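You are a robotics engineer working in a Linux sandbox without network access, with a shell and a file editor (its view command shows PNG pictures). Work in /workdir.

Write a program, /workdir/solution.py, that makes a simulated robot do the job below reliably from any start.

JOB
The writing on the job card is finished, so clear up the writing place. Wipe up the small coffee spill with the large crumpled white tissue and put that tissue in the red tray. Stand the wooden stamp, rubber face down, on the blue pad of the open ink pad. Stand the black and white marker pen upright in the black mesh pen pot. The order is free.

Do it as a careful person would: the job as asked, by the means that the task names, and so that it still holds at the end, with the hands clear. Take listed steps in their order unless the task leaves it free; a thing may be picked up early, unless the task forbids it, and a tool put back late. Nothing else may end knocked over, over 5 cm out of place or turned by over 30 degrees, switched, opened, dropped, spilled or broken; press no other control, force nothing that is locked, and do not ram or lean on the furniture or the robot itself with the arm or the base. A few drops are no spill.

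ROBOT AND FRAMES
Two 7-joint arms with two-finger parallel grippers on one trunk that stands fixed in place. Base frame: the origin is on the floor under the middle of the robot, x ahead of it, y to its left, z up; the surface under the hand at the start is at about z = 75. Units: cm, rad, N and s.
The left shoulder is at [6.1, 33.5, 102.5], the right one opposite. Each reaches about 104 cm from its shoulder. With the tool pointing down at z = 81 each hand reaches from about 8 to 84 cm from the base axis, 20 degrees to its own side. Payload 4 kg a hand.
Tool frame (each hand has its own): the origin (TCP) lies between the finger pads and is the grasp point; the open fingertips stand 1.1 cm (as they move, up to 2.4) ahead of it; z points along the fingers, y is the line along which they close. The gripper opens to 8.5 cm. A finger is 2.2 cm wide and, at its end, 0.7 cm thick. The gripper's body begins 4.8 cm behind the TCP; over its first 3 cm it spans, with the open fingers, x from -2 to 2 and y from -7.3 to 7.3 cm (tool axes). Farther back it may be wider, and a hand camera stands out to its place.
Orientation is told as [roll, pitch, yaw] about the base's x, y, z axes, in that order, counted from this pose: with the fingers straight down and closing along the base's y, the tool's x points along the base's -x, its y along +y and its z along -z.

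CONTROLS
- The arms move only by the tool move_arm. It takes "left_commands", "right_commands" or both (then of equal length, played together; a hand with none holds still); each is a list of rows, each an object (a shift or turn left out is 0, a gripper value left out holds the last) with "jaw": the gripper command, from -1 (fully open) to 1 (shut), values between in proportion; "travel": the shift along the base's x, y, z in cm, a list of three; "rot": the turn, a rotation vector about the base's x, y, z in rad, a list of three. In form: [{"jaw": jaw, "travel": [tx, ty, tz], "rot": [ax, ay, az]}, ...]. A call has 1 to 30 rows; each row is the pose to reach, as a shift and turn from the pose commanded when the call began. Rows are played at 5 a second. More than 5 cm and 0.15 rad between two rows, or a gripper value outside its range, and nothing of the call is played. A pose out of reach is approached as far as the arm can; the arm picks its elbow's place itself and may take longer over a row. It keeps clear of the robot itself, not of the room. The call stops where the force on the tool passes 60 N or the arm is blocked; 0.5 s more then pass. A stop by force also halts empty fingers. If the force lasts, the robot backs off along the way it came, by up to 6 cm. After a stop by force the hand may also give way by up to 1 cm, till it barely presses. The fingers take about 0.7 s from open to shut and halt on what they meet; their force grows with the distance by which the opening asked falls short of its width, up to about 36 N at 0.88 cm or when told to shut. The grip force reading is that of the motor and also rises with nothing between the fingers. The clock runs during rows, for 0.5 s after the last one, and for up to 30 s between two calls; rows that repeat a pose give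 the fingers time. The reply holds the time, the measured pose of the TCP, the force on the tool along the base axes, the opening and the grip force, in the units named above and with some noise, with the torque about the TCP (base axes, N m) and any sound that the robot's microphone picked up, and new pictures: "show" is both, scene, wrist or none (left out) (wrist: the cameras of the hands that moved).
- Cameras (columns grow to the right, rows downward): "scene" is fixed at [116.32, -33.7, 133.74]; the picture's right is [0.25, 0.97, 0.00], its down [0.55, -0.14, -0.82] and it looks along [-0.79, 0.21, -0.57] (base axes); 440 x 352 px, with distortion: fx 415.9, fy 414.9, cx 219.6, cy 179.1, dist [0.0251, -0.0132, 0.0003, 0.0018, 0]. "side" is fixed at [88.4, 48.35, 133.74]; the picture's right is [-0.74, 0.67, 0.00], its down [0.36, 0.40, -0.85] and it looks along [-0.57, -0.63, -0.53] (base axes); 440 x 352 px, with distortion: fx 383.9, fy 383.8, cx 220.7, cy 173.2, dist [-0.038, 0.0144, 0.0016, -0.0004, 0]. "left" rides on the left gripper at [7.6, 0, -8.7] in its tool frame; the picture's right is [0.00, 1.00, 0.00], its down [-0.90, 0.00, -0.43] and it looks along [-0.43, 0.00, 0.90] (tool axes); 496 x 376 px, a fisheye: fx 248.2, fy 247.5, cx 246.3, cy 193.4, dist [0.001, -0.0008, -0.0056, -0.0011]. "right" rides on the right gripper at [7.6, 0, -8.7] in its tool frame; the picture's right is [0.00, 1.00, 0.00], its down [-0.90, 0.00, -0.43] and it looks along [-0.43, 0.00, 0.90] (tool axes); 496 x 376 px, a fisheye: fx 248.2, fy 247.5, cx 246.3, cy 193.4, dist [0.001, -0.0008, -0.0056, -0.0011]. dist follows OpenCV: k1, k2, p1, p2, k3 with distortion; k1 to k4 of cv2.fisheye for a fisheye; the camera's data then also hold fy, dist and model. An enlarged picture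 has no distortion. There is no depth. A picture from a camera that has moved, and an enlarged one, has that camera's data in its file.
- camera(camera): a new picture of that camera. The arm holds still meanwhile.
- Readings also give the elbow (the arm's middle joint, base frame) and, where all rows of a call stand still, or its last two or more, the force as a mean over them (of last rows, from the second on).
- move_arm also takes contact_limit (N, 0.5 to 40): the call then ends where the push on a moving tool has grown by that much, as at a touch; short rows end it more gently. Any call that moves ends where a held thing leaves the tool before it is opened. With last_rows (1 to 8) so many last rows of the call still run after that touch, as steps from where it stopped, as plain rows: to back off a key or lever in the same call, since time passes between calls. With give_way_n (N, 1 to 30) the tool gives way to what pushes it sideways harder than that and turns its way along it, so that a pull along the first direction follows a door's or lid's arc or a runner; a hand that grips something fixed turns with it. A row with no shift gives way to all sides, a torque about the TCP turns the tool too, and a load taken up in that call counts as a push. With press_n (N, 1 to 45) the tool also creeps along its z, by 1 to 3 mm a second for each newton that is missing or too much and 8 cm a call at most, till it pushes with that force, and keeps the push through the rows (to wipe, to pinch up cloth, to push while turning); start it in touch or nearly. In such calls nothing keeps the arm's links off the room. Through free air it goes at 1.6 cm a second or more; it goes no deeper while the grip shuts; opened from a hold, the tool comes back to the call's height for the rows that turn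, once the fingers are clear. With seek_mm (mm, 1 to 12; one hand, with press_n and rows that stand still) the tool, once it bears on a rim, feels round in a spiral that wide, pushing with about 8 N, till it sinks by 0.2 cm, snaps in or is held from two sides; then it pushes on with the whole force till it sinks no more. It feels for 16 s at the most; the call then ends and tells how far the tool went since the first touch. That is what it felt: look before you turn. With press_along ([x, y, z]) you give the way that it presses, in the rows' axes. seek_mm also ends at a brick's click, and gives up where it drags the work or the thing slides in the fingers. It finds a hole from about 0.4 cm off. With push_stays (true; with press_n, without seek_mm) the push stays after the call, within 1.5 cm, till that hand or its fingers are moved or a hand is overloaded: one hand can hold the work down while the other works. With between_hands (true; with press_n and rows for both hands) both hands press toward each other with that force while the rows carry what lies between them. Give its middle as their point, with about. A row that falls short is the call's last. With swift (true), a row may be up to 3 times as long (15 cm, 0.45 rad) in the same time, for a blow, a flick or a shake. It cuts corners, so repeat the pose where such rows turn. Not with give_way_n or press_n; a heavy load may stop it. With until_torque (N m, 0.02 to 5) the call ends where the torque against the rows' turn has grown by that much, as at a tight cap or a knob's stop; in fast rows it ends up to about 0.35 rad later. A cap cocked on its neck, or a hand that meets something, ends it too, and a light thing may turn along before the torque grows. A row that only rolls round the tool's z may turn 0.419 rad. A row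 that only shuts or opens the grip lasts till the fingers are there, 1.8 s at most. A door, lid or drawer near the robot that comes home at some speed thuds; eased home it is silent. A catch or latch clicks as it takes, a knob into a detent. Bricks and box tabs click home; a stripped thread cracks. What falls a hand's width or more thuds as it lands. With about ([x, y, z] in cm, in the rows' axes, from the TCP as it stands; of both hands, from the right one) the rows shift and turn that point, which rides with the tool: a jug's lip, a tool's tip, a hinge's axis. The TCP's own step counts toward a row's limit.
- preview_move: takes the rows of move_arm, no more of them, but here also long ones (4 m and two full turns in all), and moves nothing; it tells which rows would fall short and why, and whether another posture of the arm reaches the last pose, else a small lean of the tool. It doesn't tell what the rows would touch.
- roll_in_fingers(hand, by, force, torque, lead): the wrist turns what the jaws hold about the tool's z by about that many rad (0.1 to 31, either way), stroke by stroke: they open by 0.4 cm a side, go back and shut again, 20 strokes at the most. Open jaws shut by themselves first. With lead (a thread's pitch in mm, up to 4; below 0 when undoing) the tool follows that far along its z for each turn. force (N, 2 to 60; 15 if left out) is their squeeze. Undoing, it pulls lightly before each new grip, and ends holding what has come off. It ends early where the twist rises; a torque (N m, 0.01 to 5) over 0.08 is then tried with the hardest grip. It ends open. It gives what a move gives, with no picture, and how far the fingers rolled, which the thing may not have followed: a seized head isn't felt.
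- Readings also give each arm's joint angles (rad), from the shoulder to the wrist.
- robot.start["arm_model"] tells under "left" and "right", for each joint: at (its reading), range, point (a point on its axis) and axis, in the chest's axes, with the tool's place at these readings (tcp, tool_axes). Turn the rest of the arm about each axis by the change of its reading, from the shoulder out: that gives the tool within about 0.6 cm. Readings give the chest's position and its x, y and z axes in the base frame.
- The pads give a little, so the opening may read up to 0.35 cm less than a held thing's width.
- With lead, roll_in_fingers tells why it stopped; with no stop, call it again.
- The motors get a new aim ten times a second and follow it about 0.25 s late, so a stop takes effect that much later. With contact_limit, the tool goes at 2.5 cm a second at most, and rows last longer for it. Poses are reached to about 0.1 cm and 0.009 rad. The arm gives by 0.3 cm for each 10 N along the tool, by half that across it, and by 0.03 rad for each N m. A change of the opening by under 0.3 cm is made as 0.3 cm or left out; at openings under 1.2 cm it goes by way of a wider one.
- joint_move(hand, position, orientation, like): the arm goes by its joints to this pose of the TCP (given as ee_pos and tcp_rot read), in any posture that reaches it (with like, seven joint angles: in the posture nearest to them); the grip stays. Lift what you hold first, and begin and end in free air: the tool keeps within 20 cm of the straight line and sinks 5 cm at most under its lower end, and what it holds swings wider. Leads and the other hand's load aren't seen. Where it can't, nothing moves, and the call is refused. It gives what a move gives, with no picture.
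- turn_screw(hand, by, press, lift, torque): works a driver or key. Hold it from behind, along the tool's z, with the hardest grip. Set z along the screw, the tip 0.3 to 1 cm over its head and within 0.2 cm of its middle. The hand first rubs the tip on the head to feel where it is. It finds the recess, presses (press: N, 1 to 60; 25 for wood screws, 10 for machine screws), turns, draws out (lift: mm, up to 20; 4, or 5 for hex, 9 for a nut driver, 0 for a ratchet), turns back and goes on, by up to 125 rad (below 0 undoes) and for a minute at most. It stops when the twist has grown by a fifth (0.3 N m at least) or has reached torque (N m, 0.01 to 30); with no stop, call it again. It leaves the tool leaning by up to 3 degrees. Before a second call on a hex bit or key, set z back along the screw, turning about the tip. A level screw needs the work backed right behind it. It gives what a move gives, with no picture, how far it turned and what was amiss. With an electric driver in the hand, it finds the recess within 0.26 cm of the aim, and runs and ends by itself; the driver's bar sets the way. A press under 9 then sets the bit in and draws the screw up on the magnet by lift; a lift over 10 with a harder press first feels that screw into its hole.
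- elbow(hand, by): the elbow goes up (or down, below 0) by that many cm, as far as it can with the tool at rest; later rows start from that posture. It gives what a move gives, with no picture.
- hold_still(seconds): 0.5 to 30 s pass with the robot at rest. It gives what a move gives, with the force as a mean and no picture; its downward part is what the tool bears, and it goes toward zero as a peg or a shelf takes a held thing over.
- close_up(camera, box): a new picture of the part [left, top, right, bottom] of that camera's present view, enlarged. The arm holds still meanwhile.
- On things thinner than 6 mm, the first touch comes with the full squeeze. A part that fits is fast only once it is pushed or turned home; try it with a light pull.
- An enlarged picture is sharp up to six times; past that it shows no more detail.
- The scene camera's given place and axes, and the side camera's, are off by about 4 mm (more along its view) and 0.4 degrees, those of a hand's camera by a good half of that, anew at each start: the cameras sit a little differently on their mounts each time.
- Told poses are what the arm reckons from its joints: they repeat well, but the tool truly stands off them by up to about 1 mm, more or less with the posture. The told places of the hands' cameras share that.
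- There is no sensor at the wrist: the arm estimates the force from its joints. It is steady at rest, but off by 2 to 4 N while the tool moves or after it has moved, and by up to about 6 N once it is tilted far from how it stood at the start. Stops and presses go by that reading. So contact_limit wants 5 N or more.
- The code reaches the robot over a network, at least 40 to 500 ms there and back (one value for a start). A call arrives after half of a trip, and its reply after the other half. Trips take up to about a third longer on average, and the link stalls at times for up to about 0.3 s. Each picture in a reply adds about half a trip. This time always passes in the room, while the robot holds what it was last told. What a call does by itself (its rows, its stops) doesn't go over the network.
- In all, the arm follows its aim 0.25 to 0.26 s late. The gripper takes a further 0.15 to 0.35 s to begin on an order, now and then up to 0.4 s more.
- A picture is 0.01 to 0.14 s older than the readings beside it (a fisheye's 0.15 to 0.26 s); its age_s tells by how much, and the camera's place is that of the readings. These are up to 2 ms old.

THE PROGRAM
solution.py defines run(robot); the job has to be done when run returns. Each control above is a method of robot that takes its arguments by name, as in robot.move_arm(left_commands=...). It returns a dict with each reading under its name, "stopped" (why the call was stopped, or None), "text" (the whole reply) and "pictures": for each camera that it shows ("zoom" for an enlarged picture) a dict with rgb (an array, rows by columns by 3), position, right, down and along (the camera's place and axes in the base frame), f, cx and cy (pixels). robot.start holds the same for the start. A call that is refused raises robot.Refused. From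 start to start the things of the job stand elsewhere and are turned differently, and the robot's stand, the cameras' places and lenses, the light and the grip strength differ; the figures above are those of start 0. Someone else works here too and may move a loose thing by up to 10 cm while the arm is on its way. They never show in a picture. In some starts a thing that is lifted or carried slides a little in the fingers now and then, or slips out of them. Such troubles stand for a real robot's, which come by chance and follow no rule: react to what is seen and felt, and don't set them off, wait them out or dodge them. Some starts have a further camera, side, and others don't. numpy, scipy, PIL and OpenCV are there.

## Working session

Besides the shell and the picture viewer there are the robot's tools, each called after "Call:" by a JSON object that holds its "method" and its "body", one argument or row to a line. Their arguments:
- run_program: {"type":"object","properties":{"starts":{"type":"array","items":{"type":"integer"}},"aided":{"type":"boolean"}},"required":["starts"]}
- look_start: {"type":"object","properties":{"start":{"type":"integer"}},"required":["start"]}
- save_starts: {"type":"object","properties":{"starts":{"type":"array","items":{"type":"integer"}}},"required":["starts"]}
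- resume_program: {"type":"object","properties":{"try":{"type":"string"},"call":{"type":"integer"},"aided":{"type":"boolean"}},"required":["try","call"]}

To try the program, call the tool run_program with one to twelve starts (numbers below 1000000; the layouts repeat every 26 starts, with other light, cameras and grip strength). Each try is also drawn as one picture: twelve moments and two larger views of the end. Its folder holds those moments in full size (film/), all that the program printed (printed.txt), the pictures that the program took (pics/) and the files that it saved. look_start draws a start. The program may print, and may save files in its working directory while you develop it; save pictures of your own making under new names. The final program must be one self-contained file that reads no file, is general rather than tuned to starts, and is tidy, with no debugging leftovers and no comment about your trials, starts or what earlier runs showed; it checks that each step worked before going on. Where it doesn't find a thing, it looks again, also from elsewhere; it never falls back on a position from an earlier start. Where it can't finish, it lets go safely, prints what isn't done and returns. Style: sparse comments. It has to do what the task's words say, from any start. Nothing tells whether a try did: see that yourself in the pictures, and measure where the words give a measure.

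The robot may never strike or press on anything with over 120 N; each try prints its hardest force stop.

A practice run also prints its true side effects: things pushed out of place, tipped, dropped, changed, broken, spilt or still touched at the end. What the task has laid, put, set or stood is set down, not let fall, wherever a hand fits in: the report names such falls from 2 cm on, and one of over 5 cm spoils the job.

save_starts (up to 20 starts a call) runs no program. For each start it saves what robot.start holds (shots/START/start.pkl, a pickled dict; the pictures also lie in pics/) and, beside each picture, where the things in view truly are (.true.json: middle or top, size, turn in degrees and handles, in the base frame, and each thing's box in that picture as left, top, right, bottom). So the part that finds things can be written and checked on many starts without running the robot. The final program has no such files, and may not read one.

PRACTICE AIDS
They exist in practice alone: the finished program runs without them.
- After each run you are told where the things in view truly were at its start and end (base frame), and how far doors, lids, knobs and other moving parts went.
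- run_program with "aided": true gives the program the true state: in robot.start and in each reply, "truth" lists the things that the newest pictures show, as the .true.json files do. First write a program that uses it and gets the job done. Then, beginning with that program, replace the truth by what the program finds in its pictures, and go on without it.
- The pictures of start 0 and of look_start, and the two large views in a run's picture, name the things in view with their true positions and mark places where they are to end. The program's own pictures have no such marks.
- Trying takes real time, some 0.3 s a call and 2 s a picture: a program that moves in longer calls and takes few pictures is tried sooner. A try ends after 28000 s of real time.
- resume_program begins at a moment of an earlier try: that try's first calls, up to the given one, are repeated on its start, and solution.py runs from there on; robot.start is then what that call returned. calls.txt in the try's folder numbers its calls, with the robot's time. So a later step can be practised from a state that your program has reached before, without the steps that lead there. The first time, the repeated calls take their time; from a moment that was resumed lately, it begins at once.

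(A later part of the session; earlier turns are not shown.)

Call:
{"method": "run_program", "body": {
  "starts": [79,81,82,83,94,95,96,97,98,99],
  "aided": true
}}

```text
start 79: the program ran to its end; ended at 135 s after 55 calls; force stops 0; side effects: none; picture: runs/039_start79/film.png
truly, at the start (base frame, cm): large crumpled tissue middle [55.1, 3.1, 76.3], its own corners [[60.7, 2.7, 77.1], [57.2, 1.9, 75.4], [50.2, 4.5, 75.0], [49.9, 4.5, 77.1]], 29% lying open; reject tray top [62.7, -47.6, 75.4], turned -6.0 degrees; rubber stamp middle [31.5, -12.2, 78.9], turned 178.0 degrees; ink pad top [43.9, -21.8, 76.4], turned 0.0 degrees; marker pen middle [45.0, 11.0, 75.9], turned 90.0 degrees; pen pot top [38.8, -37.9, 75.4], turned 33.0 degrees; job card middle [45.0, 11.0, 75.0], turned -94.0 degrees; pen pot middle [38.8, -37.9, 79.9], turned 33.0 degrees; packing carton right flap middle [62.3, -56.4, 86.3], turned to 5.0 degrees (shut -90.0, open 60.0); red reject tray middle [62.7, -47.6, 76.4], turned -6.0 degrees; white tub lid middle [75.0, -35.0, 82.9], turned 90.0 degrees; mug middle [69.0, 11.0, 79.7], turned -130.0 degrees; ink pad middle [43.9, -18.2, 75.8], turned 0.0 degrees; white parts tub middle [75.0, -35.0, 79.0], turned 90.0 degrees; flask cup middle [74.0, 25.0, 98.2], turned 90.0 degrees; packing carton back flap middle [52.5, -70.6, 86.8], turned to 4.0 degrees (shut -90.0, open 60.0)
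truly, at the end (base frame, cm): large crumpled tissue middle [55.1, 3.1, 76.3], its own corners [[60.7, 2.7, 77.1], [57.2, 1.9, 75.4], [50.2, 4.5, 75.0], [49.9, 4.5, 77.1]], 29% lying open; reject tray top [62.7, -47.6, 75.4], turned -6.0 degrees; rubber stamp middle [44.0, -21.7, 80.3], turned -178.0 degrees; ink pad top [43.9, -21.8, 76.4], turned 0.0 degrees; marker pen middle [37.8, -38.7, 82.1], turned 13.0 degrees; pen pot top [38.8, -37.9, 75.4], turned 33.0 degrees; pen pot middle [38.8, -37.9, 79.9], turned 33.0 degrees; ink pad middle [43.9, -18.2, 75.8], turned 0.0 degrees; packing carton right flap middle [62.3, -56.4, 86.3], turned to 5.0 degrees (shut -90.0, open 60.0); red reject tray middle [62.7, -47.6, 76.4], turned -6.0 degrees; packing carton back flap middle [52.5, -70.6, 86.8], turned to 4.0 degrees (shut -90.0, open 60.0); white tub lid middle [75.0, -35.0, 82.9], turned 90.0 degrees; clear clip base middle [59.0, 55.1, 75.6], turned 78.0 degrees; clear clip base middle [59.2, 45.9, 75.6], turned -3.0 degrees; clear clip base middle [60.9, 53.4, 75.7], turned -86.0 degrees; clear clip base middle [61.1, 50.1, 75.7], turned -21.0 degrees
truly, parts that move: packing carton right flap turns from -90 (shut) to 60 (open) degrees: 5 at the start, 5 to 5 on the way, 5 at the end; packing carton back flap turns from -90 (shut) to 60 (open) degrees: 4 at the start, 4 to 4 on the way, 4 at the end; packing carton front flap turns from -90 (shut) to 60 (open) degrees: 6 at the start, 6 to 6 on the way, 6 at the end
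Setback: the held thing left the tool
Not done: the spill is not wiped up

start 81: the program ran to its end; ended at 521 s after 176 calls; force stops 0; side effects: none; picture: runs/039_start81/film.png
truly, at the start (base frame, cm): large crumpled tissue middle [60.1, 3.1, 76.3], its own corners [[65.7, 2.7, 77.1], [62.2, 1.9, 75.4], [55.2, 4.5, 75.0], [54.9, 4.5, 77.1]], 29% lying open; reject tray top [59.7, -41.5, 75.4], turned 77.0 degrees; rubber stamp middle [38.2, -8.0, 78.9], turned -43.0 degrees; ink pad top [36.2, -25.0, 76.4], turned -88.0 degrees; marker pen middle [50.0, 11.0, 75.9], turned 90.0 degrees; pen pot top [43.2, -44.5, 75.4], turned -154.0 degrees; pen pot middle [43.2, -44.5, 79.9], turned -154.0 degrees; job card middle [50.0, 11.0, 75.0], turned -94.0 degrees; packing carton right flap middle [67.3, -56.4, 86.3], turned to 5.0 degrees (shut -90.0, open 60.0); red reject tray middle [59.7, -41.5, 76.4], turned 77.0 degrees; packing carton back flap middle [57.5, -70.6, 86.8], turned to 4.0 degrees (shut -90.0, open 60.0); ink pad middle [39.8, -24.9, 75.8], turned -88.0 degrees; white tub lid middle [80.0, -35.0, 82.9], turned 90.0 degrees; white parts tub middle [80.0, -35.0, 79.0], turned 90.0 degrees; mug middle [74.0, 11.0, 79.7], turned -130.0 degrees; packing carton middle [68.0, -70.0, 78.1], turned 93.0 degrees
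truly, at the end (base frame, cm): large crumpled tissue middle [60.1, 3.1, 76.3], its own corners [[65.7, 2.7, 77.1], [62.2, 1.9, 75.4], [55.2, 4.5, 75.0], [54.9, 4.5, 77.1]], 29% lying open; reject tray top [59.7, -41.5, 75.4], turned 77.0 degrees; rubber stamp middle [38.0, -25.7, 80.3], turned -83.0 degrees; ink pad top [38.0, -25.9, 76.4], turned -83.0 degrees; marker pen middle [43.0, -44.0, 82.1], turned 57.0 degrees; pen pot top [43.2, -44.5, 75.4], turned -155.0 degrees; pen pot middle [43.2, -44.5, 79.9], turned -155.0 degrees; packing carton right flap middle [67.3, -56.4, 86.3], turned to 5.0 degrees (shut -90.0, open 60.0); ink pad middle [41.6, -25.4, 75.8], turned -83.0 degrees; red reject tray middle [59.7, -41.5, 76.4], turned 77.0 degrees; packing carton back flap middle [57.5, -70.6, 86.8], turned to 4.0 degrees (shut -90.0, open 60.0); clear clip base middle [64.0, 55.1, 75.6], turned 78.0 degrees; clear clip base middle [64.2, 45.9, 75.6], turned -3.0 degrees
truly, parts that move: packing carton right flap turns from -90 (shut) to 60 (open) degrees: 5 at the start, 5 to 5 on the way, 5 at the end; packing carton back flap turns from -90 (shut) to 60 (open) degrees: 4 at the start, 4 to 4 on the way, 4 at the end; packing carton front flap turns from -90 (shut) to 60 (open) degrees: 6 at the start, 6 to 6 on the way, 6 at the end; packing carton left flap turns from -90 (shut) to 60 (open) degrees: 7 at the start, 7 to 7 on the way, 7 at the end
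Setback: the held thing left the tool
Setback: the marker met something on its way down
Setback: stopped in row 10 (right hand): the held thing left the tool; the comm
Setback: the marker could not be pinned down
Setback: the marker could not be pinned down
CRASH

start 82: the program ran to its end; ended at 522 s after 162 calls; force stops 0; side effects: none; picture: runs/039_start82/film.png
truly, at the start (base frame, cm): large crumpled tissue middle [55.1, 8.1, 76.3], its own corners [[60.7, 7.7, 77.1], [57.2, 6.9, 75.4], [50.2, 9.5, 75.0], [49.9, 9.6, 77.1]], 29% lying open; reject tray top [58.4, -28.5, 75.4], turned 94.0 degrees; rubber stamp middle [30.0, 4.3, 78.9], turned -87.0 degrees; ink pad top [44.8, -14.3, 76.4], turned 88.0 degrees; marker pen middle [45.0, 16.0, 75.9], turned 90.0 degrees; pen pot top [45.7, -27.2, 75.4], turned 103.0 degrees; job card middle [45.0, 16.0, 75.0], turned -94.0 degrees; mug middle [69.0, 16.0, 79.7], turned -130.0 degrees; flask cup middle [74.0, 30.0, 98.2], turned 90.0 degrees; pen pot middle [45.7, -27.2, 79.9], turned 103.0 degrees; vacuum flask middle [74.0, 30.0, 87.6], turned 90.0 degrees; red reject tray middle [58.4, -28.5, 76.4], turned 94.0 degrees; ink pad middle [41.2, -14.2, 75.8], turned 88.0 degrees; white tub lid middle [75.0, -30.0, 82.9], turned 90.0 degrees; packing carton right flap middle [62.3, -51.3, 86.3], turned to 5.0 degrees (shut -90.0, open 60.0); white parts tub middle [75.0, -30.0, 79.0], turned 90.0 degrees
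truly, at the end (base frame, cm): large crumpled tissue middle [55.1, 8.1, 76.3], its own corners [[60.7, 7.7, 77.1], [57.2, 6.9, 75.4], [50.2, 9.5, 75.0], [49.9, 9.6, 77.1]], 29% lying open; reject tray top [58.4, -28.5, 75.4], turned 94.0 degrees; rubber stamp middle [44.5, -14.5, 80.3], turned -95.0 degrees; ink pad top [44.8, -14.3, 76.4], turned 88.0 degrees; marker pen middle [41.7, -33.3, 81.1], turned 69.0 degrees; pen pot top [45.7, -27.2, 75.4], turned 103.0 degrees; pen pot middle [45.7, -27.2, 79.9], turned 103.0 degrees; white tub lid middle [75.0, -30.0, 82.9], turned 90.0 degrees; ink pad middle [41.2, -14.2, 75.8], turned 88.0 degrees; red reject tray middle [58.4, -28.5, 76.4], turned 94.0 degrees; clear clip base middle [59.2, 51.0, 75.6], turned -3.0 degrees; white parts tub middle [75.0, -30.0, 79.0], turned 90.0 degrees; clear clip base middle [59.0, 60.1, 75.6], turned 78.0 degrees; clear clip base middle [59.6, 48.1, 75.7], turned 179.0 degrees; clear clip base middle [61.1, 55.1, 75.7], turned -21.0 degrees; clear clip base middle [61.5, 52.5, 75.7], turned 175.0 degrees
truly, parts that move: packing carton right flap turns from -90 (shut) to 60 (open) degrees: 5 at the start, 5 to 5 on the way, 5 at the end; packing carton back flap turns from -90 (shut) to 60 (open) degrees: 4 at the start, 4 to 4 on the way, 4 at the end; packing carton front flap turns from -90 (shut) to 60 (open) degrees: 6 at the start, 6 to 6 on the way, 6 at the end
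Setback: the held thing left the tool
Setback: the marker could not be pinned down
Setback: the marker could not be pinned down
Setback: the marker could not be pinned down
Setback: the marker could not be pinned down
CRASH

start 83: the program ran to its end; ended at 189 s after 80 calls; force stops 0; side effects: none; picture: runs/039_start83/film.png
truly, at the start (base frame, cm): large crumpled tissue middle [50.1, 8.1, 76.3], its own corners [[55.7, 7.7, 77.1], [52.2, 6.9, 75.4], [45.2, 9.5, 75.0], [44.9, 9.6, 77.1]], 29% lying open; reject tray top [52.6, -24.1, 75.4], turned -81.0 degrees; rubber stamp middle [25.1, 15.2, 78.9], turned 27.0 degrees; ink pad top [37.6, -12.7, 76.4], turned 75.0 degrees; marker pen middle [40.0, 16.0, 75.9], turned 90.0 degrees; pen pot top [54.0, -39.5, 75.4], turned -9.0 degrees; flask cup middle [69.0, 30.0, 98.2], turned 90.0 degrees; mug middle [64.0, 16.0, 79.7], turned -130.0 degrees; vacuum flask middle [69.0, 30.0, 87.6], turned 90.0 degrees; job card middle [40.0, 16.0, 75.0], turned -94.0 degrees; pen pot middle [54.0, -39.5, 79.9], turned -9.0 degrees; red reject tray middle [52.6, -24.1, 76.4], turned -81.0 degrees; packing carton right flap middle [57.3, -51.4, 86.3], turned to 5.0 degrees (shut -90.0, open 60.0); white tub lid middle [70.0, -30.0, 82.9], turned 90.0 degrees; ink pad middle [34.1, -11.8, 75.8], turned 75.0 degrees; clear clip base middle [54.6, 48.1, 75.7], turned 179.0 degrees
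truly, at the end (base frame, cm): large crumpled tissue middle [50.1, 8.1, 76.3], its own corners [[55.7, 7.7, 77.1], [52.2, 6.9, 75.4], [45.2, 9.5, 75.0], [44.9, 9.6, 77.1]], 29% lying open; reject tray top [53.2, -24.4, 75.4], turned -80.0 degrees; rubber stamp middle [37.7, -12.6, 80.3], turned 75.0 degrees; ink pad top [37.6, -12.7, 76.4], turned 75.0 degrees; marker pen middle [53.9, -40.2, 81.5], turned -96.0 degrees; pen pot top [54.1, -39.7, 75.4], turned -8.0 degrees; packing carton right flap middle [57.3, -51.4, 86.3], turned to 5.0 degrees (shut -90.0, open 60.0); pen pot middle [54.1, -39.7, 79.9], turned -8.0 degrees; white tub lid middle [70.0, -30.0, 82.9], turned 90.0 degrees; red reject tray middle [53.2, -24.4, 76.4], turned -80.0 degrees; white parts tub middle [70.0, -30.0, 79.0], turned 90.0 degrees; packing carton back flap middle [47.5, -65.5, 86.8], turned to 4.0 degrees (shut -90.0, open 60.0); packing carton front flap middle [68.7, -64.4, 86.7], turned to 6.0 degrees (shut -90.0, open 60.0); packing carton middle [58.0, -65.0, 78.1], turned 93.0 degrees; clear clip base middle [54.2, 51.0, 75.6], turned -3.0 degrees; clear clip base middle [54.0, 60.1, 75.6], turned 78.0 degrees
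truly, parts that move: packing carton right flap turns from -90 (shut) to 60 (open) degrees: 5 at the start, 5 to 5 on the way, 5 at the end; packing carton back flap turns from -90 (shut) to 60 (open) degrees: 4 at the start, 4 to 4 on the way, 4 at the end; packing carton front flap turns from -90 (shut) to 60 (open) degrees: 6 at the start, 6 to 6 on the way, 6 at the end
Setback: the held thing left the tool
Setback: the hand met something on its way to the marker
Setback: the hand met something on its way to the marker
Setback: the arm fell short of its aim
Not done: the spill is not wiped up

start 94: the program ran to its end; ended at 118 s after 53 calls; force stops 0; side effects: none; picture: runs/039_start94/film.png
truly, at the start (base frame, cm): large crumpled tissue middle [55.1, 3.1, 76.3], its own corners [[60.7, 2.7, 77.1], [57.2, 1.9, 75.4], [50.2, 4.5, 75.0], [49.9, 4.6, 77.1]], 29% lying open; reject tray top [63.3, -21.1, 75.4], turned 5.0 degrees; rubber stamp middle [44.9, -0.6, 78.9], turned -143.0 degrees; ink pad top [36.4, -17.4, 76.4], turned -55.0 degrees; marker pen middle [45.0, 11.0, 75.9], turned 90.0 degrees; pen pot top [61.3, -41.9, 75.4], turned -146.0 degrees; job card middle [45.0, 11.0, 75.0], turned -94.0 degrees; pen pot middle [61.3, -41.9, 79.9], turned -146.0 degrees; flask cup middle [74.0, 25.0, 98.2], turned 90.0 degrees; mug middle [69.0, 11.0, 79.7], turned -130.0 degrees; ink pad middle [39.4, -15.3, 75.8], turned -55.0 degrees; packing carton right flap middle [62.3, -56.3, 86.3], turned to 5.0 degrees (shut -90.0, open 60.0); vacuum flask middle [74.0, 25.0, 87.6], turned 90.0 degrees; red reject tray middle [63.3, -21.1, 76.4], turned 5.0 degrees; white tub lid middle [75.0, -35.0, 82.9], turned 90.0 degrees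; white parts tub middle [75.0, -35.0, 79.0], turned 90.0 degrees
truly, at the end (base frame, cm): large crumpled tissue middle [55.1, 3.1, 76.3], its own corners [[60.7, 2.7, 77.1], [57.2, 1.9, 75.4], [50.2, 4.5, 75.0], [49.9, 4.6, 77.1]], 29% lying open; reject tray top [63.3, -21.1, 75.4], turned 5.0 degrees; rubber stamp middle [36.6, -17.2, 80.3], turned 127.0 degrees; ink pad top [36.4, -17.4, 76.4], turned -55.0 degrees; marker pen middle [61.3, -42.3, 82.1], turned -76.0 degrees; pen pot top [61.3, -41.9, 75.4], turned -146.0 degrees; packing carton right flap middle [62.3, -56.3, 86.3], turned to 5.0 degrees (shut -90.0, open 60.0); pen pot middle [61.3, -41.9, 79.9], turned -146.0 degrees; white tub lid middle [75.0, -35.0, 82.9], turned 90.0 degrees; white parts tub middle [75.0, -35.0, 79.0], turned 90.0 degrees; red reject tray middle [63.3, -21.1, 76.4], turned 5.0 degrees; packing carton back flap middle [52.5, -70.5, 86.8], turned to 4.0 degrees (shut -90.0, open 60.0); packing carton front flap middle [73.7, -69.4, 86.7], turned to 6.0 degrees (shut -90.0, open 60.0); packing carton middle [63.0, -70.0, 78.1], turned 93.0 degrees; clear clip base middle [59.0, 55.1, 75.6], turned 78.0 degrees; clear clip base middle [59.2, 46.0, 75.6], turned -3.0 degrees
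truly, parts that move: packing carton right flap turns from -90 (shut) to 60 (open) degrees: 5 at the start, 5 to 5 on the way, 5 at the end; packing carton back flap turns from -90 (shut) to 60 (open) degrees: 4 at the start, 4 to 4 on the way, 4 at the end; packing carton front flap turns from -90 (shut) to 60 (open) degrees: 6 at the start, 6 to 6 on the way, 6 at the end
Setback: the held thing left the tool
Not done: the spill is not wiped up

start 95: the program ran to its end; ended at 154 s after 73 calls; force stops 0; side effects: none; picture: runs/039_start95/film.png
truly, at the start (base frame, cm): large crumpled tissue middle [60.1, 3.2, 76.3], its own corners [[65.7, 2.7, 77.1], [62.2, 1.9, 75.4], [55.2, 4.5, 75.0], [54.9, 4.6, 77.1]], 29% lying open; reject tray top [45.5, -30.3, 75.4], turned -43.0 degrees; rubber stamp middle [35.0, 1.7, 78.9], turned 65.0 degrees; ink pad top [43.6, -15.5, 76.4], turned 39.0 degrees; marker pen middle [50.0, 11.0, 75.9], turned 90.0 degrees; pen pot top [58.5, -42.5, 75.4], turned 7.0 degrees; job card middle [50.0, 11.0, 75.0], turned -94.0 degrees; flask cup middle [79.0, 25.0, 98.2], turned 90.0 degrees; mug middle [74.0, 11.0, 79.7], turned -130.0 degrees; red reject tray middle [45.5, -30.3, 76.4], turned -43.0 degrees; vacuum flask middle [79.0, 25.0, 87.6], turned 90.0 degrees; pen pot middle [58.5, -42.5, 79.9], turned 7.0 degrees; ink pad middle [41.3, -12.7, 75.8], turned 39.0 degrees; packing carton right flap middle [67.3, -56.3, 86.3], turned to 5.0 degrees (shut -90.0, open 60.0); white tub lid middle [80.0, -35.0, 82.9], turned 90.0 degrees; clear clip base middle [64.6, 43.1, 75.7], turned 179.0 degrees
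truly, at the end (base frame, cm): large crumpled tissue middle [60.1, 3.2, 76.3], its own corners [[65.7, 2.7, 77.1], [62.2, 1.9, 75.4], [55.2, 4.5, 75.0], [54.9, 4.6, 77.1]], 29% lying open; reject tray top [45.5, -30.3, 75.4], turned -43.0 degrees; rubber stamp middle [43.9, -15.2, 80.3], turned 41.0 degrees; ink pad top [43.6, -15.5, 76.4], turned 39.0 degrees; marker pen middle [58.4, -43.3, 82.1], turned -5.0 degrees; pen pot top [58.5, -42.5, 75.4], turned 7.0 degrees; packing carton right flap middle [67.3, -56.3, 86.3], turned to 5.0 degrees (shut -90.0, open 60.0); pen pot middle [58.5, -42.5, 79.9], turned 7.0 degrees; white tub lid middle [80.0, -35.0, 82.9], turned 90.0 degrees; red reject tray middle [45.5, -30.3, 76.4], turned -43.0 degrees; packing carton back flap middle [57.5, -70.5, 86.8], turned to 4.0 degrees (shut -90.0, open 60.0); white parts tub middle [80.0, -35.0, 79.0], turned 90.0 degrees; packing carton front flap middle [78.7, -69.4, 86.7], turned to 6.0 degrees (shut -90.0, open 60.0); packing carton middle [68.0, -70.0, 78.1], turned 93.0 degrees; ink pad middle [41.3, -12.7, 75.8], turned 39.0 degrees; clear clip base middle [64.0, 55.1, 75.6], turned 78.0 degrees
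truly, parts that move: packing carton right flap turns from -90 (shut) to 60 (open) degrees: 5 at the start, 5 to 5 on the way, 5 at the end; packing carton back flap turns from -90 (shut) to 60 (open) degrees: 4 at the start, 4 to 4 on the way, 4 at the end; packing carton front flap turns from -90 (shut) to 60 (open) degrees: 6 at the start, 6 to 6 on the way, 6 at the end; packing carton left flap turns from -90 (shut) to 60 (open) degrees: 7 at the start, 7 to 7 on the way, 7 at the end
Setback: the held thing left the tool
Setback: stopped in row 4 (right hand): the held thing left the tool; the comma
Not done: the spill is not wiped up

start 96: the program ran to its end; ended at 136 s after 76 calls; force stops 6, the hardest at 72 N; side effects: none; picture: runs/039_start96/film.png
truly, at the start (base frame, cm): large crumpled tissue middle [55.1, -1.9, 76.3], its own corners [[60.7, -2.3, 77.1], [57.2, -3.1, 75.4], [50.2, -0.5, 75.0], [49.9, -0.5, 77.1]], 29% lying open; reject tray top [57.1, -28.3, 75.4], turned 69.0 degrees; rubber stamp middle [35.0, 0.5, 78.9], turned -85.0 degrees; ink pad top [38.2, -23.0, 76.4], turned 43.0 degrees; marker pen middle [45.0, 6.0, 75.9], turned 90.0 degrees; pen pot top [39.9, -42.1, 75.4], turned 90.0 degrees; pen pot middle [39.9, -42.1, 79.9], turned 90.0 degrees; job card middle [45.0, 6.0, 75.0], turned -94.0 degrees; red reject tray middle [57.1, -28.3, 76.4], turned 69.0 degrees; flask cup middle [74.0, 20.0, 98.2], turned 90.0 degrees; packing carton right flap middle [62.3, -61.4, 86.3], turned to 5.0 degrees (shut -90.0, open 60.0); white tub lid middle [75.0, -40.0, 82.9], turned 90.0 degrees; ink pad middle [35.7, -20.3, 75.8], turned 43.0 degrees; mug middle [69.0, 6.0, 79.7], turned -130.0 degrees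; white parts tub middle [75.0, -40.0, 79.0], turned 90.0 degrees; vacuum flask middle [74.0, 20.0, 87.6], turned 90.0 degrees
truly, at the end (base frame, cm): large crumpled tissue middle [55.1, -1.9, 76.3], its own corners [[60.7, -2.3, 77.1], [57.2, -3.1, 75.4], [50.2, -0.5, 75.0], [49.9, -0.5, 77.1]], 29% lying open; reject tray top [57.1, -28.3, 75.4], turned 69.0 degrees; rubber stamp middle [38.1, -23.0, 80.3], turned -138.0 degrees; ink pad top [38.2, -23.0, 76.4], turned 43.0 degrees; marker pen middle [36.2, -32.8, 75.9], turned 54.0 degrees; pen pot top [39.9, -42.1, 75.4], turned 90.0 degrees; ink pad middle [35.7, -20.3, 75.8], turned 43.0 degrees; pen pot middle [39.9, -42.1, 79.9], turned 90.0 degrees; red reject tray middle [57.1, -28.3, 76.4], turned 69.0 degrees; job card middle [45.0, 6.0, 75.0], turned -94.0 degrees; clear clip base middle [59.0, 50.1, 75.6], turned 78.0 degrees; clip thumb lever middle [57.7, 63.6, 75.8], turned to -0.0 degrees (shut 0.0, open 8.0); white tub lid middle [75.0, -40.0, 82.9], turned 90.0 degrees; clear clip base middle [60.9, 48.4, 75.7], turned -86.0 degrees; clear clip base middle [59.2, 40.9, 75.6], turned -3.0 degrees; clear clip base middle [61.1, 45.1, 75.7], turned -21.0 degrees
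truly, parts that move: packing carton right flap turns from -90 (shut) to 60 (open) degrees: 5 at the start, 5 to 5 on the way, 5 at the end; packing carton back flap turns from -90 (shut) to 60 (open) degrees: 4 at the start, 4 to 4 on the way, 4 at the end; clip thumb lever turns from 0 (shut) to 8 (open) degrees: -0 at the start, -0 to -0 on the way, -0 at the end; clip thumb lever turns from 0 (shut) to 8 (open) degrees: -0 at the start, -0 to -0 on the way, -0 at the end; clip thumb lever turns from 0 (shut) to 8 (open) degrees: -0 at the start, -0 to -0 on the way, -0 at the end; packing carton front flap turns from -90 (shut) to 60 (open) degrees: 6 at the start, 6 to 6 on the way, 6 at the end
Setback: the held thing left the tool
Setback: stopped in row 3 (right hand): the force on the tool passed its limit 
Setback: stopped in row 1 (right hand): the force on the tool passed its limit 
Setback: stopped in row 1 (right hand): the force on the tool passed its limit 
Setback: the hand met something on its way to the marker
Setback: stopped in row 3 (right hand): the force on the tool passed its limit 
Setback: the hand met something on its way to the marker
Not done: the marker is not in the pen pot; the spill is not wiped up

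start 97: the program ran to its end; ended at 170 s after 67 calls; force stops 0; side effects: none; picture: runs/039_start97/film.png
truly, at the start (base frame, cm): large crumpled tissue middle [55.1, 8.1, 76.3], its own corners [[60.7, 7.7, 77.1], [57.2, 6.9, 75.4], [50.2, 9.5, 75.0], [49.9, 9.5, 77.1]], 29% lying open; reject tray top [57.8, -30.0, 75.4], turned -136.0 degrees; rubber stamp middle [34.6, 7.8, 78.9], turned 50.0 degrees; ink pad top [31.7, -27.9, 76.4], turned 2.0 degrees; marker pen middle [45.0, 16.0, 75.9], turned 90.0 degrees; pen pot top [43.7, -41.8, 75.4], turned -5.0 degrees; packing carton right flap middle [62.3, -51.4, 86.3], turned to 5.0 degrees (shut -90.0, open 60.0); pen pot middle [43.7, -41.8, 79.9], turned -5.0 degrees; red reject tray middle [57.8, -30.0, 76.4], turned -136.0 degrees; white tub lid middle [75.0, -30.0, 82.9], turned 90.0 degrees; white parts tub middle [75.0, -30.0, 79.0], turned 90.0 degrees; packing carton back flap middle [52.5, -65.6, 86.8], turned to 4.0 degrees (shut -90.0, open 60.0); job card middle [45.0, 16.0, 75.0], turned -94.0 degrees; ink pad middle [31.6, -24.3, 75.8], turned 2.0 degrees; packing carton front flap middle [73.7, -64.4, 86.7], turned to 6.0 degrees (shut -90.0, open 60.0); flask cup middle [74.0, 30.0, 98.2], turned 90.0 degrees
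truly, at the end (base frame, cm): large crumpled tissue middle [55.1, 8.1, 76.3], its own corners [[60.7, 7.7, 77.1], [57.2, 6.9, 75.4], [50.2, 9.5, 75.0], [49.9, 9.5, 77.1]], 29% lying open; reject tray top [57.8, -30.0, 75.4], turned -136.0 degrees; rubber stamp middle [31.9, -27.9, 80.3], turned 4.0 degrees; ink pad top [31.7, -27.9, 76.4], turned 2.0 degrees; marker pen middle [43.9, -41.3, 82.1], turned -149.0 degrees; pen pot top [43.7, -41.9, 75.4], turned -5.0 degrees; pen pot middle [43.7, -41.9, 79.9], turned -5.0 degrees; packing carton right flap middle [62.3, -51.4, 86.3], turned to 5.0 degrees (shut -90.0, open 60.0); packing carton back flap middle [52.5, -65.6, 86.8], turned to 4.0 degrees (shut -90.0, open 60.0); red reject tray middle [57.8, -30.0, 76.4], turned -136.0 degrees; ink pad middle [31.6, -24.3, 75.8], turned 2.0 degrees; white tub lid middle [75.0, -30.0, 82.9], turned 90.0 degrees; packing carton middle [63.0, -65.0, 78.1], turned 93.0 degrees; packing carton front flap middle [73.7, -64.4, 86.7], turned to 6.0 degrees (shut -90.0, open 60.0); white parts tub middle [75.0, -30.0, 79.0], turned 90.0 degrees; clear clip base middle [59.2, 50.9, 75.6], turned -3.0 degrees
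truly, parts that move: packing carton right flap turns from -90 (shut) to 60 (open) degrees: 5 at the start, 5 to 5 on the way, 5 at the end; packing carton back flap turns from -90 (shut) to 60 (open) degrees: 4 at the start, 4 to 4 on the way, 4 at the end; packing carton front flap turns from -90 (shut) to 60 (open) degrees: 6 at the start, 6 to 6 on the way, 6 at the end; packing carton left flap turns from -90 (shut) to 60 (open) degrees: 7 at the start, 7 to 7 on the way, 7 at the end
Setback: the held thing left the tool
Setback: stopped in row 6 (right hand): the held thing left the tool; the comma
Not done: the spill is not wiped up

start 98: the program ran to its end; ended at 96 s after 37 calls; force stops 0; side effects: none; picture: runs/039_start98/film.png
truly, at the start (base frame, cm): large crumpled tissue middle [55.1, -1.9, 76.3], its own corners [[60.7, -2.3, 77.1], [57.2, -3.1, 75.4], [50.2, -0.5, 75.0], [49.9, -0.5, 77.1]], 29% lying open; reject tray top [61.9, -32.3, 75.4], turned -84.0 degrees; rubber stamp middle [39.6, -4.8, 78.9], turned 69.0 degrees; ink pad top [37.3, -16.5, 76.4], turned 114.0 degrees; marker pen middle [45.0, 6.0, 75.9], turned 90.0 degrees; pen pot top [37.9, -51.9, 75.4], turned -76.0 degrees; job card middle [45.0, 6.0, 75.0], turned -94.0 degrees; pen pot middle [37.9, -51.9, 79.9], turned -76.0 degrees; flask cup middle [74.0, 20.0, 98.2], turned 90.0 degrees; packing carton right flap middle [62.3, -61.4, 86.3], turned to 5.0 degrees (shut -90.0, open 60.0); mug middle [69.0, 6.0, 79.7], turned -130.0 degrees; vacuum flask middle [74.0, 20.0, 87.6], turned 90.0 degrees; ink pad middle [34.0, -18.0, 75.8], turned 114.0 degrees; red reject tray middle [61.9, -32.3, 76.4], turned -84.0 degrees; packing carton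 back flap middle [52.5, -75.6, 86.8], turned to 4.0 degrees (shut -90.0, open 60.0); white tub lid middle [75.0, -40.0, 82.9], turned 90.0 degrees
truly, at the end (base frame, cm): large crumpled tissue middle [55.1, -1.9, 76.3], its own corners [[60.7, -2.3, 77.1], [57.2, -3.1, 75.4], [50.2, -0.5, 75.0], [49.9, -0.5, 77.1]], 29% lying open; reject tray top [61.9, -32.3, 75.4], turned -84.0 degrees; rubber stamp middle [37.6, -17.1, 80.3], turned 112.0 degrees; ink pad top [37.3, -16.5, 76.4], turned 114.0 degrees; marker pen middle [37.5, -53.2, 81.8], turned 84.0 degrees; pen pot top [37.9, -51.9, 75.4], turned -76.0 degrees; pen pot middle [37.9, -51.9, 79.9], turned -76.0 degrees; packing carton right flap middle [62.3, -61.4, 86.3], turned to 5.0 degrees (shut -90.0, open 60.0); packing carton back flap middle [52.5, -75.6, 86.8], turned to 4.0 degrees (shut -90.0, open 60.0); red reject tray middle [61.9, -32.3, 76.4], turned -84.0 degrees; packing carton middle [63.0, -75.0, 78.1], turned 93.0 degrees; clear clip base middle [59.0, 50.1, 75.6], turned 78.0 degrees; white tub lid middle [75.0, -40.0, 82.9], turned 90.0 degrees; clip thumb lever middle [57.7, 63.6, 75.8], turned to -0.0 degrees (shut 0.0, open 8.0); ink pad middle [34.0, -18.0, 75.8], turned 114.0 degrees; clear clip base middle [60.9, 48.4, 75.7], turned -86.0 degrees
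truly, parts that move: packing carton right flap turns from -90 (shut) to 60 (open) degrees: 5 at the start, 5 to 5 on the way, 5 at the end; packing carton back flap turns from -90 (shut) to 60 (open) degrees: 4 at the start, 4 to 4 on the way, 4 at the end; clip thumb lever turns from 0 (shut) to 8 (open) degrees: -0 at the start, -0 to -0 on the way, -0 at the end; clip thumb lever turns from 0 (shut) to 8 (open) degrees: -0 at the start, -0 to -0 on the way, -0 at the end; clip thumb lever turns from 0 (shut) to 8 (open) degrees: -0 at the start, -0 to -0 on the way, -0 at the end
Setback: the held thing left the tool
Not done: the spill is not wiped up

start 99: the program ran to its end; ended at 131 s after 54 calls; force stops 0; side effects: none; picture: runs/039_start99/film.png
truly, at the start (base frame, cm): large crumpled tissue middle [55.1, 8.1, 76.3], its own corners [[60.7, 7.7, 77.1], [57.2, 6.9, 75.4], [50.2, 9.5, 75.0], [49.9, 9.5, 77.1]], 29% lying open; reject tray top [48.8, -3.9, 75.4], turned -6.0 degrees; rubber stamp middle [30.9, -8.1, 78.9], turned 143.0 degrees; ink pad top [34.1, -29.0, 76.4], turned 19.0 degrees; marker pen middle [45.0, 16.0, 75.9], turned 90.0 degrees; pen pot top [45.4, -45.6, 75.4], turned -75.0 degrees; packing carton right flap middle [62.3, -51.4, 86.3], turned to 5.0 degrees (shut -90.0, open 60.0); pen pot middle [45.4, -45.6, 79.9], turned -75.0 degrees; red reject tray middle [48.8, -3.9, 76.4], turned -6.0 degrees; white tub lid middle [75.0, -30.0, 82.9], turned 90.0 degrees; job card middle [45.0, 16.0, 75.0], turned -94.0 degrees; ink pad middle [32.9, -25.6, 75.8], turned 19.0 degrees; white parts tub middle [75.0, -30.0, 79.0], turned 90.0 degrees; packing carton back flap middle [52.5, -65.6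, 86.8], turned to 4.0 degrees (shut -90.0, open 60.0); packing carton front flap middle [73.7, -64.4, 86.7], turned to 6.0 degrees (shut -90.0, open 60.0); packing carton middle [63.0, -65.0, 78.1], turned 93.0 degrees
truly, at the end (base frame, cm): large crumpled tissue middle [55.1, 8.1, 76.3], its own corners [[60.7, 7.7, 77.1], [57.2, 6.9, 75.4], [50.2, 9.5, 75.0], [49.9, 9.5, 77.1]], 29% lying open; reject tray top [48.8, -3.9, 75.4], turned -6.0 degrees; rubber stamp middle [34.0, -29.1, 80.3], turned -157.0 degrees; ink pad top [34.1, -29.0, 76.4], turned 19.0 degrees; marker pen middle [45.5, -46.3, 82.1], turned -59.0 degrees; pen pot top [45.4, -45.6, 75.4], turned -75.0 degrees; pen pot middle [45.4, -45.6, 79.9], turned -75.0 degrees; packing carton right flap middle [62.3, -51.4, 86.3], turned to 5.0 degrees (shut -90.0, open 60.0); packing carton back flap middle [52.5, -65.6, 86.8], turned to 4.0 degrees (shut -90.0, open 60.0); ink pad middle [32.9, -25.6, 75.8], turned 19.0 degrees; packing carton middle [63.0, -65.0, 78.1], turned 93.0 degrees; packing carton front flap middle [73.7, -64.4, 86.7], turned to 6.0 degrees (shut -90.0, open 60.0); white tub lid middle [75.0, -30.0, 82.9], turned 90.0 degrees; white parts tub middle [75.0, -30.0, 79.0], turned 90.0 degrees; packing carton left flap middle [63.7, -78.8, 86.3], turned to 7.0 degrees (shut -90.0, open 60.0); clear clip base middle [59.2, 50.9, 75.6], turned -3.0 degrees
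truly, parts that move: packing carton right flap turns from -90 (shut) to 60 (open) degrees: 5 at the start, 5 to 5 on the way, 5 at the end; packing carton back flap turns from -90 (shut) to 60 (open) degrees: 4 at the start, 4 to 4 on the way, 4 at the end; packing carton front flap turns from -90 (shut) to 60 (open) degrees: 6 at the start, 6 to 6 on the way, 6 at the end; packing carton left flap turns from -90 (shut) to 60 (open) degrees: 7 at the start, 7 to 7 on the way, 7 at the end
Setback: the held thing left the tool
Not done: the spill is not wiped up
```

```bash
cd /workdir/dev && for s in 96 81 82 83; do echo "== $s"; sed -n '/INJECT/,$p' ../runs/039_start$s/log.txt | grep -vE "preview|find (pot|pad)|find marker None" | head -$([ $s = 81 ] && echo 46 || echo 24) | cut -c1-165; done
```

```text
== 96
[70|30] INJECT drop marker [42.14, -27.86, 98.74] 0.0 [([36.2, -32.8, 75.9], 144, 54.0)]
[70|30] PRINT Setback: the held thing left the tool
[84|33] CHECK marker_is_in_pot False {'centre': [36.2, -32.8, 75.9], 'tilt': 144, 'yaw': 54.0}
[86|34] find marker (36.2,-33.3,75.9) y55 s0.88   err (-0.0,-0.5) 2d
[86|35] plan 63.1 (35,-36,78)(-124,45) (40,-42,85)(-120,-45)
[90|36] find marker (36.1,-33.2,75.9) y55 s0.88   err (-0.1,-0.4) 2d
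[92|37]   stop: stopped in row 3 (right hand): the force on the tool passed its limit at 60 N (t [34.43, -35.39, 84.03] [-1.1, 0.7, 4.3] 4.21
[92|37] PRINT Setback: stopped in row 3 (right hand): the force on the tool passed its limit at 60 N (the readings are from after the stop); the commanded pose is no
[94|40] plan 63.1 (35,-36,78)(-124,45) (40,-42,85)(-120,-45)
[96|41] find marker (36.1,-33.2,75.9) y55 s0.89   err (-0.1,-0.4) 2d
[98|42] find marker (36.0,-33.1,75.9) y55 s0.90   err (-0.2,-0.3) 2d
[99|43]   stop: stopped in row 1 (right hand): the force on the tool passed its limit at 61 N (t [34.39, -35.41, 83.78] [-1.2, 1.9, 0.6] 4.21
[99|43] PRINT Setback: stopped in row 1 (right hand): the force on the tool passed its limit at 61 N (the readings are from after the stop); the commanded pose is no
[101|46] plan 63.2 (34,-35,78)(-124,45) (40,-42,85)(-120,-45)
[103|47] find marker (36.1,-33.1,75.9) y55 s0.89   err (-0.1,-0.3) 2d
[104|48] find marker (36.1,-33.1,75.9) y55 s0.89   err (-0.1,-0.3) 2d
[106|49]   stop: stopped in row 1 (right hand): the force on the tool passed its limit at 60 N (t [34.51, -35.48, 83.81] [0.0, 0.9, 3.4] 4.21
[106|49] PRINT Setback: stopped in row 1 (right hand): the force on the tool passed its limit at 60 N (the readings are from after the stop); the commanded pose is n
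[108|52] plan 63.5 (34,-35,78)(-124,45) (40,-42,85)(-120,-45)
[110|53] find marker (36.0,-33.2,75.9) y55 s0.88   err (-0.2,-0.4) 2d
[112|54] find marker (36.1,-33.2,75.9) y55 s0.90   err (-0.1,-0.4) 2d
[114|56]   stop: stopped in row 1 (right hand): the force on the tool passed its limit at 65 N (t [34.31, -35.54, 83.81] [-1.8, -0.5, 2.8] 4.21
[115|57] PRINT Setback: the hand met something on its way to the marker
[117|60] plan 78.2 (34,-36,78)(-124,45) (40,-42,85)(-120,-45)
== 81
[69|30] INJECT drop marker [45.64, -21.81, 98.83] 0.0 [([46.5, -33.0, 76.5], 5, 95.0)]
[69|30] PRINT Setback: the held thing left the tool
[83|33] CHECK marker_is_in_pot False {'centre': [46.5, -33.0, 76.5], 'tilt': 5, 'yaw': 95.0}
[92|36] find marker (46.5,-32.8,75.9) y93 s0.75   err (0.0,0.2) -2d
[92|37] plan 19.1 (46,-29,78)(-267,25) (43,-45,86)(-270,-65)
[102|39] find marker (46.1,-33.1,75.9) y94 s0.73   err (-0.4,-0.1) -0d
[104|40] find marker (46.1,-33.2,75.9) y93 s0.77   err (-0.4,-0.2) -2d
[111|44] grip 0 -> 2.0 at (46.01,-29.74,78.40)
[113|46] plan 3.0 (43,-45,86)(-270,-65)
[118|47] held_marker 63 free 9.9 -> 9.8 s2.74 False
[118|47] held marker w 2.0 foot (43.3,-47.1,87.4) tilt 2 T [43.3, -47.5, 94.1] tilt 95 foot [87.2, 100.9]
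[127|51] PRINT Setback: the marker met something on its way down
[141|57]   TRUTH moved pad (36.1,-25.0,76.4) -> (38.0,-25.9,76.4) tilt None tcp [45.92, -29.82, 78.27]
[141|57]   TRUTH moved stamp (36.1,-24.9,80.3) -> (37.9,-25.7,80.3) tilt 1 tcp [45.92, -29.82, 78.27]
[141|57] grip 6.0 -> 6.08 at (45.92,-29.82,78.27)
[154|61] find marker (47.6,-35.2,75.9) y87 s0.75   err (-0.0,0.0) -2d
[154|62] plan 13.1 (48,-32,78)(-273,25) (43,-46,86)(-270,-65)
[164|64] find marker (47.2,-35.2,75.9) y88 s0.71   err (-0.4,-0.0) -0d
[166|65] find marker (47.2,-35.3,75.9) y88 s0.74   err (-0.4,-0.1) -0d
[171|68] grip 0 -> 1.92 at (47.30,-31.96,77.83)
[173|70] plan 3.0 (43,-46,86)(-270,-65)
[178|71] held_marker 64 free 9.9 -> 9.6 s2.74 False
[178|71] held marker w 1.84 foot (42.9,-47.8,87.5) tilt 1 T [43.0, -48.2, 94.1] tilt 94 foot [87.3, 101.0]
[182|73]   stop: stopped in row 10 (right hand): the held thing left the tool; the commanded pose [42.84, -45.2, 92.6] [-0.9, 0.7, 3.6] 0.0
[182|73] PRINT Setback: stopped in row 10 (right hand): the held thing left the tool; the commanded pose is now the measured one
[188|76] CHECK marker_is_in_pot True {'centre': [43.0, -44.0, 82.1], 'tilt': 90, 'yaw': 57.0}
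[190|77] find stamp (37.7,-25.8,82.8) y97 s0.85   err (-0.3,-0.1) 0d
[190|77] CHECK stamp_is_on_pad True {'centre': [38.0, -25.7, 80.3], 'tilt': 0, 'yaw': -83.0}
[195|79] CHECK marker_is_in_pot False {'centre': [43.0, -44.0, 82.1], 'tilt': 90, 'yaw': 57.0}
[209|83] find marker (80.0,-40.5,75.9) y132 s0.61   err (37.0,3.5) 74d
[209|84] plan 58.3 (78,-38,78)(-228,45) (43,-45,86)(-255,-45)
[233|90] find marker (80.2,-40.5,75.9) y132 s0.61   err (37.2,3.5) 74d
[233|91] plan 61.0 (78,-38,78)(-228,45) (43,-45,86)(-255,-45)
[258|97] find marker (80.2,-40.7,75.9) y132 s0.60   err (37.2,3.3) 74d
[258|98] plan 61.0 (78,-38,78)(-228,45) (43,-45,86)(-255,-45)
[282|104] find marker (80.0,-40.5,75.9) y132 s0.62   err (37.0,3.5) 74d
[282|105] plan 58.3 (78,-38,78)(-228,45) (43,-45,86)(-255,-45)
[306|111] find marker (80.2,-40.7,75.9) y132 s0.62   err (37.2,3.3) 74d
[306|112] plan 61.0 (78,-38,78)(-228,45) (43,-45,86)(-255,-45)
[331|118] find marker (80.0,-40.5,75.9) y132 s0.62   err (37.0,3.5) 74d
[331|118] PRINT Setback: the marker could not be pinned down
[332|120] plan 58.3 (78,-38,78)(-228,45) (43,-45,86)(-255,-45)
[356|126] find marker (80.2,-40.5,75.9) y132 s0.61   err (37.2,3.5) 74d
[356|127] plan 61.0 (78,-38,78)(-228,45) (43,-45,86)(-255,-45)
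[380|133] find marker (80.3,-40.7,75.9) y133 s0.61   err (37.3,3.3) 76d
[380|134] plan 60.4 (78,-38,78)(-227,45) (43,-45,86)(-255,-45)
== 82
[59|30] INJECT drop marker [48.07, -22.74, 98.69] 0.0 [([41.7, -33.3, 81.1], 60, 69.0)]
[59|30] PRINT Setback: the held thing left the tool
[74|33] CHECK marker_is_in_pot False {'centre': [41.7, -33.3, 81.1], 'tilt': 60, 'yaw': 69.0}
[91|38] find marker (76.6,-37.3,75.9) y133 s0.60   err (34.9,-4.0) 64d
[91|39] plan 89.1 (74,-35,78)(-227,45) (46,-28,86)(-225,-45)
[112|43] find marker (74.0,-34.4,75.9) y130 s0.60   err (32.3,-1.1) 61d
[112|44] plan 39.6 (72,-32,78)(-230,45) (46,-28,86)(-225,-45)
[134|49] find marker (74.0,-34.4,75.9) y130 s0.60   err (32.3,-1.1) 61d
[134|50] plan 39.6 (72,-32,78)(-230,45) (46,-28,86)(-225,-45)
[156|55] find marker (74.0,-34.4,75.9) y130 s0.60   err (32.3,-1.1) 61d
[156|56] plan 39.6 (72,-32,78)(-230,45) (46,-28,86)(-225,-45)
[177|61] find marker (74.0,-34.2,75.9) y130 s0.60   err (32.3,-0.9) 61d
[177|62] plan 38.8 (72,-31,78)(-230,45) (46,-28,86)(-225,-45)
[199|67] find marker (74.0,-34.4,75.9) y130 s0.60   err (32.3,-1.1) 61d
[199|67] PRINT Setback: the marker could not be pinned down
[201|69] plan 39.6 (72,-32,78)(-230,45) (46,-28,86)(-225,-45)
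[222|74] find marker (74.0,-34.4,75.9) y130 s0.60   err (32.3,-1.1) 61d
[222|75] plan 39.6 (72,-32,78)(-230,45) (46,-28,86)(-225,-45)
[244|80] find marker (74.0,-34.4,75.9) y130 s0.60   err (32.3,-1.1) 61d
[244|81] plan 39.6 (72,-32,78)(-230,45) (46,-28,86)(-225,-45)
[266|86] find marker (74.1,-34.5,75.9) y132 s0.60   err (32.4,-1.2) 62d
[266|87] plan 40.2 (72,-32,78)(-228,45) (46,-28,86)(-225,-45)
[288|92] find marker (74.1,-34.5,75.9) y132 s0.59   err (32.4,-1.2) 62d
[288|93] plan 40.2 (72,-32,78)(-228,45) (46,-28,86)(-225,-45)
== 83
[64|30] INJECT drop marker [47.95, -15.39, 98.74] 0.0 [([51.6, -27.0, 77.8], 23, 58.0)]
[64|30] PRINT Setback: the held thing left the tool
[80|33] CHECK marker_is_in_pot False {'centre': [51.6, -27.0, 77.8], 'tilt': 23, 'yaw': 58.0}
[83|34] find marker (68.6,-35.1,75.9) y122 s0.55   err (17.0,-8.1) 64d
[83|35] plan 67.6 (67,-32,78)(-239,45) (54,-39,86)(-105,-45)
[94|37] find marker (50.5,-26.2,75.9) y46 s0.66   err (-1.1,0.8) -12d
[94|38] plan 10.0 (48,-28,78)(-134,35) (54,-39,85)(-105,-55)
[99|39] find marker (51.2,-27.2,75.9) y57 s0.74   err (-0.4,-0.2) -1d
[101|40] find marker (51.0,-27.5,75.9) y57 s0.77   err (-0.6,-0.5) -1d
[106|43] PRINT Setback: the hand met something on its way to the marker
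[108|46] plan 47.8 (49,-30,78)(-123,25) (54,-39,86)(-105,-65)
[110|47] find marker (51.1,-27.3,75.9) y57 s0.83   err (-0.5,-0.3) -1d
[113|48] find marker (50.9,-27.8,75.9) y57 s0.77   err (-0.7,-0.8) -1d
[118|51] PRINT Setback: the hand met something on its way to the marker
[120|55] plan 61.4 (53,-25,78)(-303,25) (54,-39,86)(-105,-65)
[128|56] find marker (51.3,-27.8,75.9) y57 s0.79   err (-0.3,-0.8) -1d
[130|57] find marker (51.0,-28.0,75.9) y57 s0.71   err (-0.6,-1.0) -1d
[137|60]   stop: stopped in row 3 (right hand): the held thing left the tool; the commanded pose  [52.94, -25.08, 78.09] [1.2, -0.5, 0.9] 2.03
[137|60] grip 0 -> 2.03 at (52.94,-25.08,78.09)
[138|63] plan 4.4 (54,-39,86)(-90,-65)
[148|65] PRINT Setback: the arm fell short of its aim
[158|69] plan 4.3 (54,-39,86)(-105,-65)
[164|70] held_marker 64 free 9.9 -> 10.3 s1.31 False
[164|70] held marker w 1.99 foot (54.6,-36.9,87.3) tilt 0 T [54.8, -35.1, 95.0] tilt 75 foot [88.2, 101.8]
```

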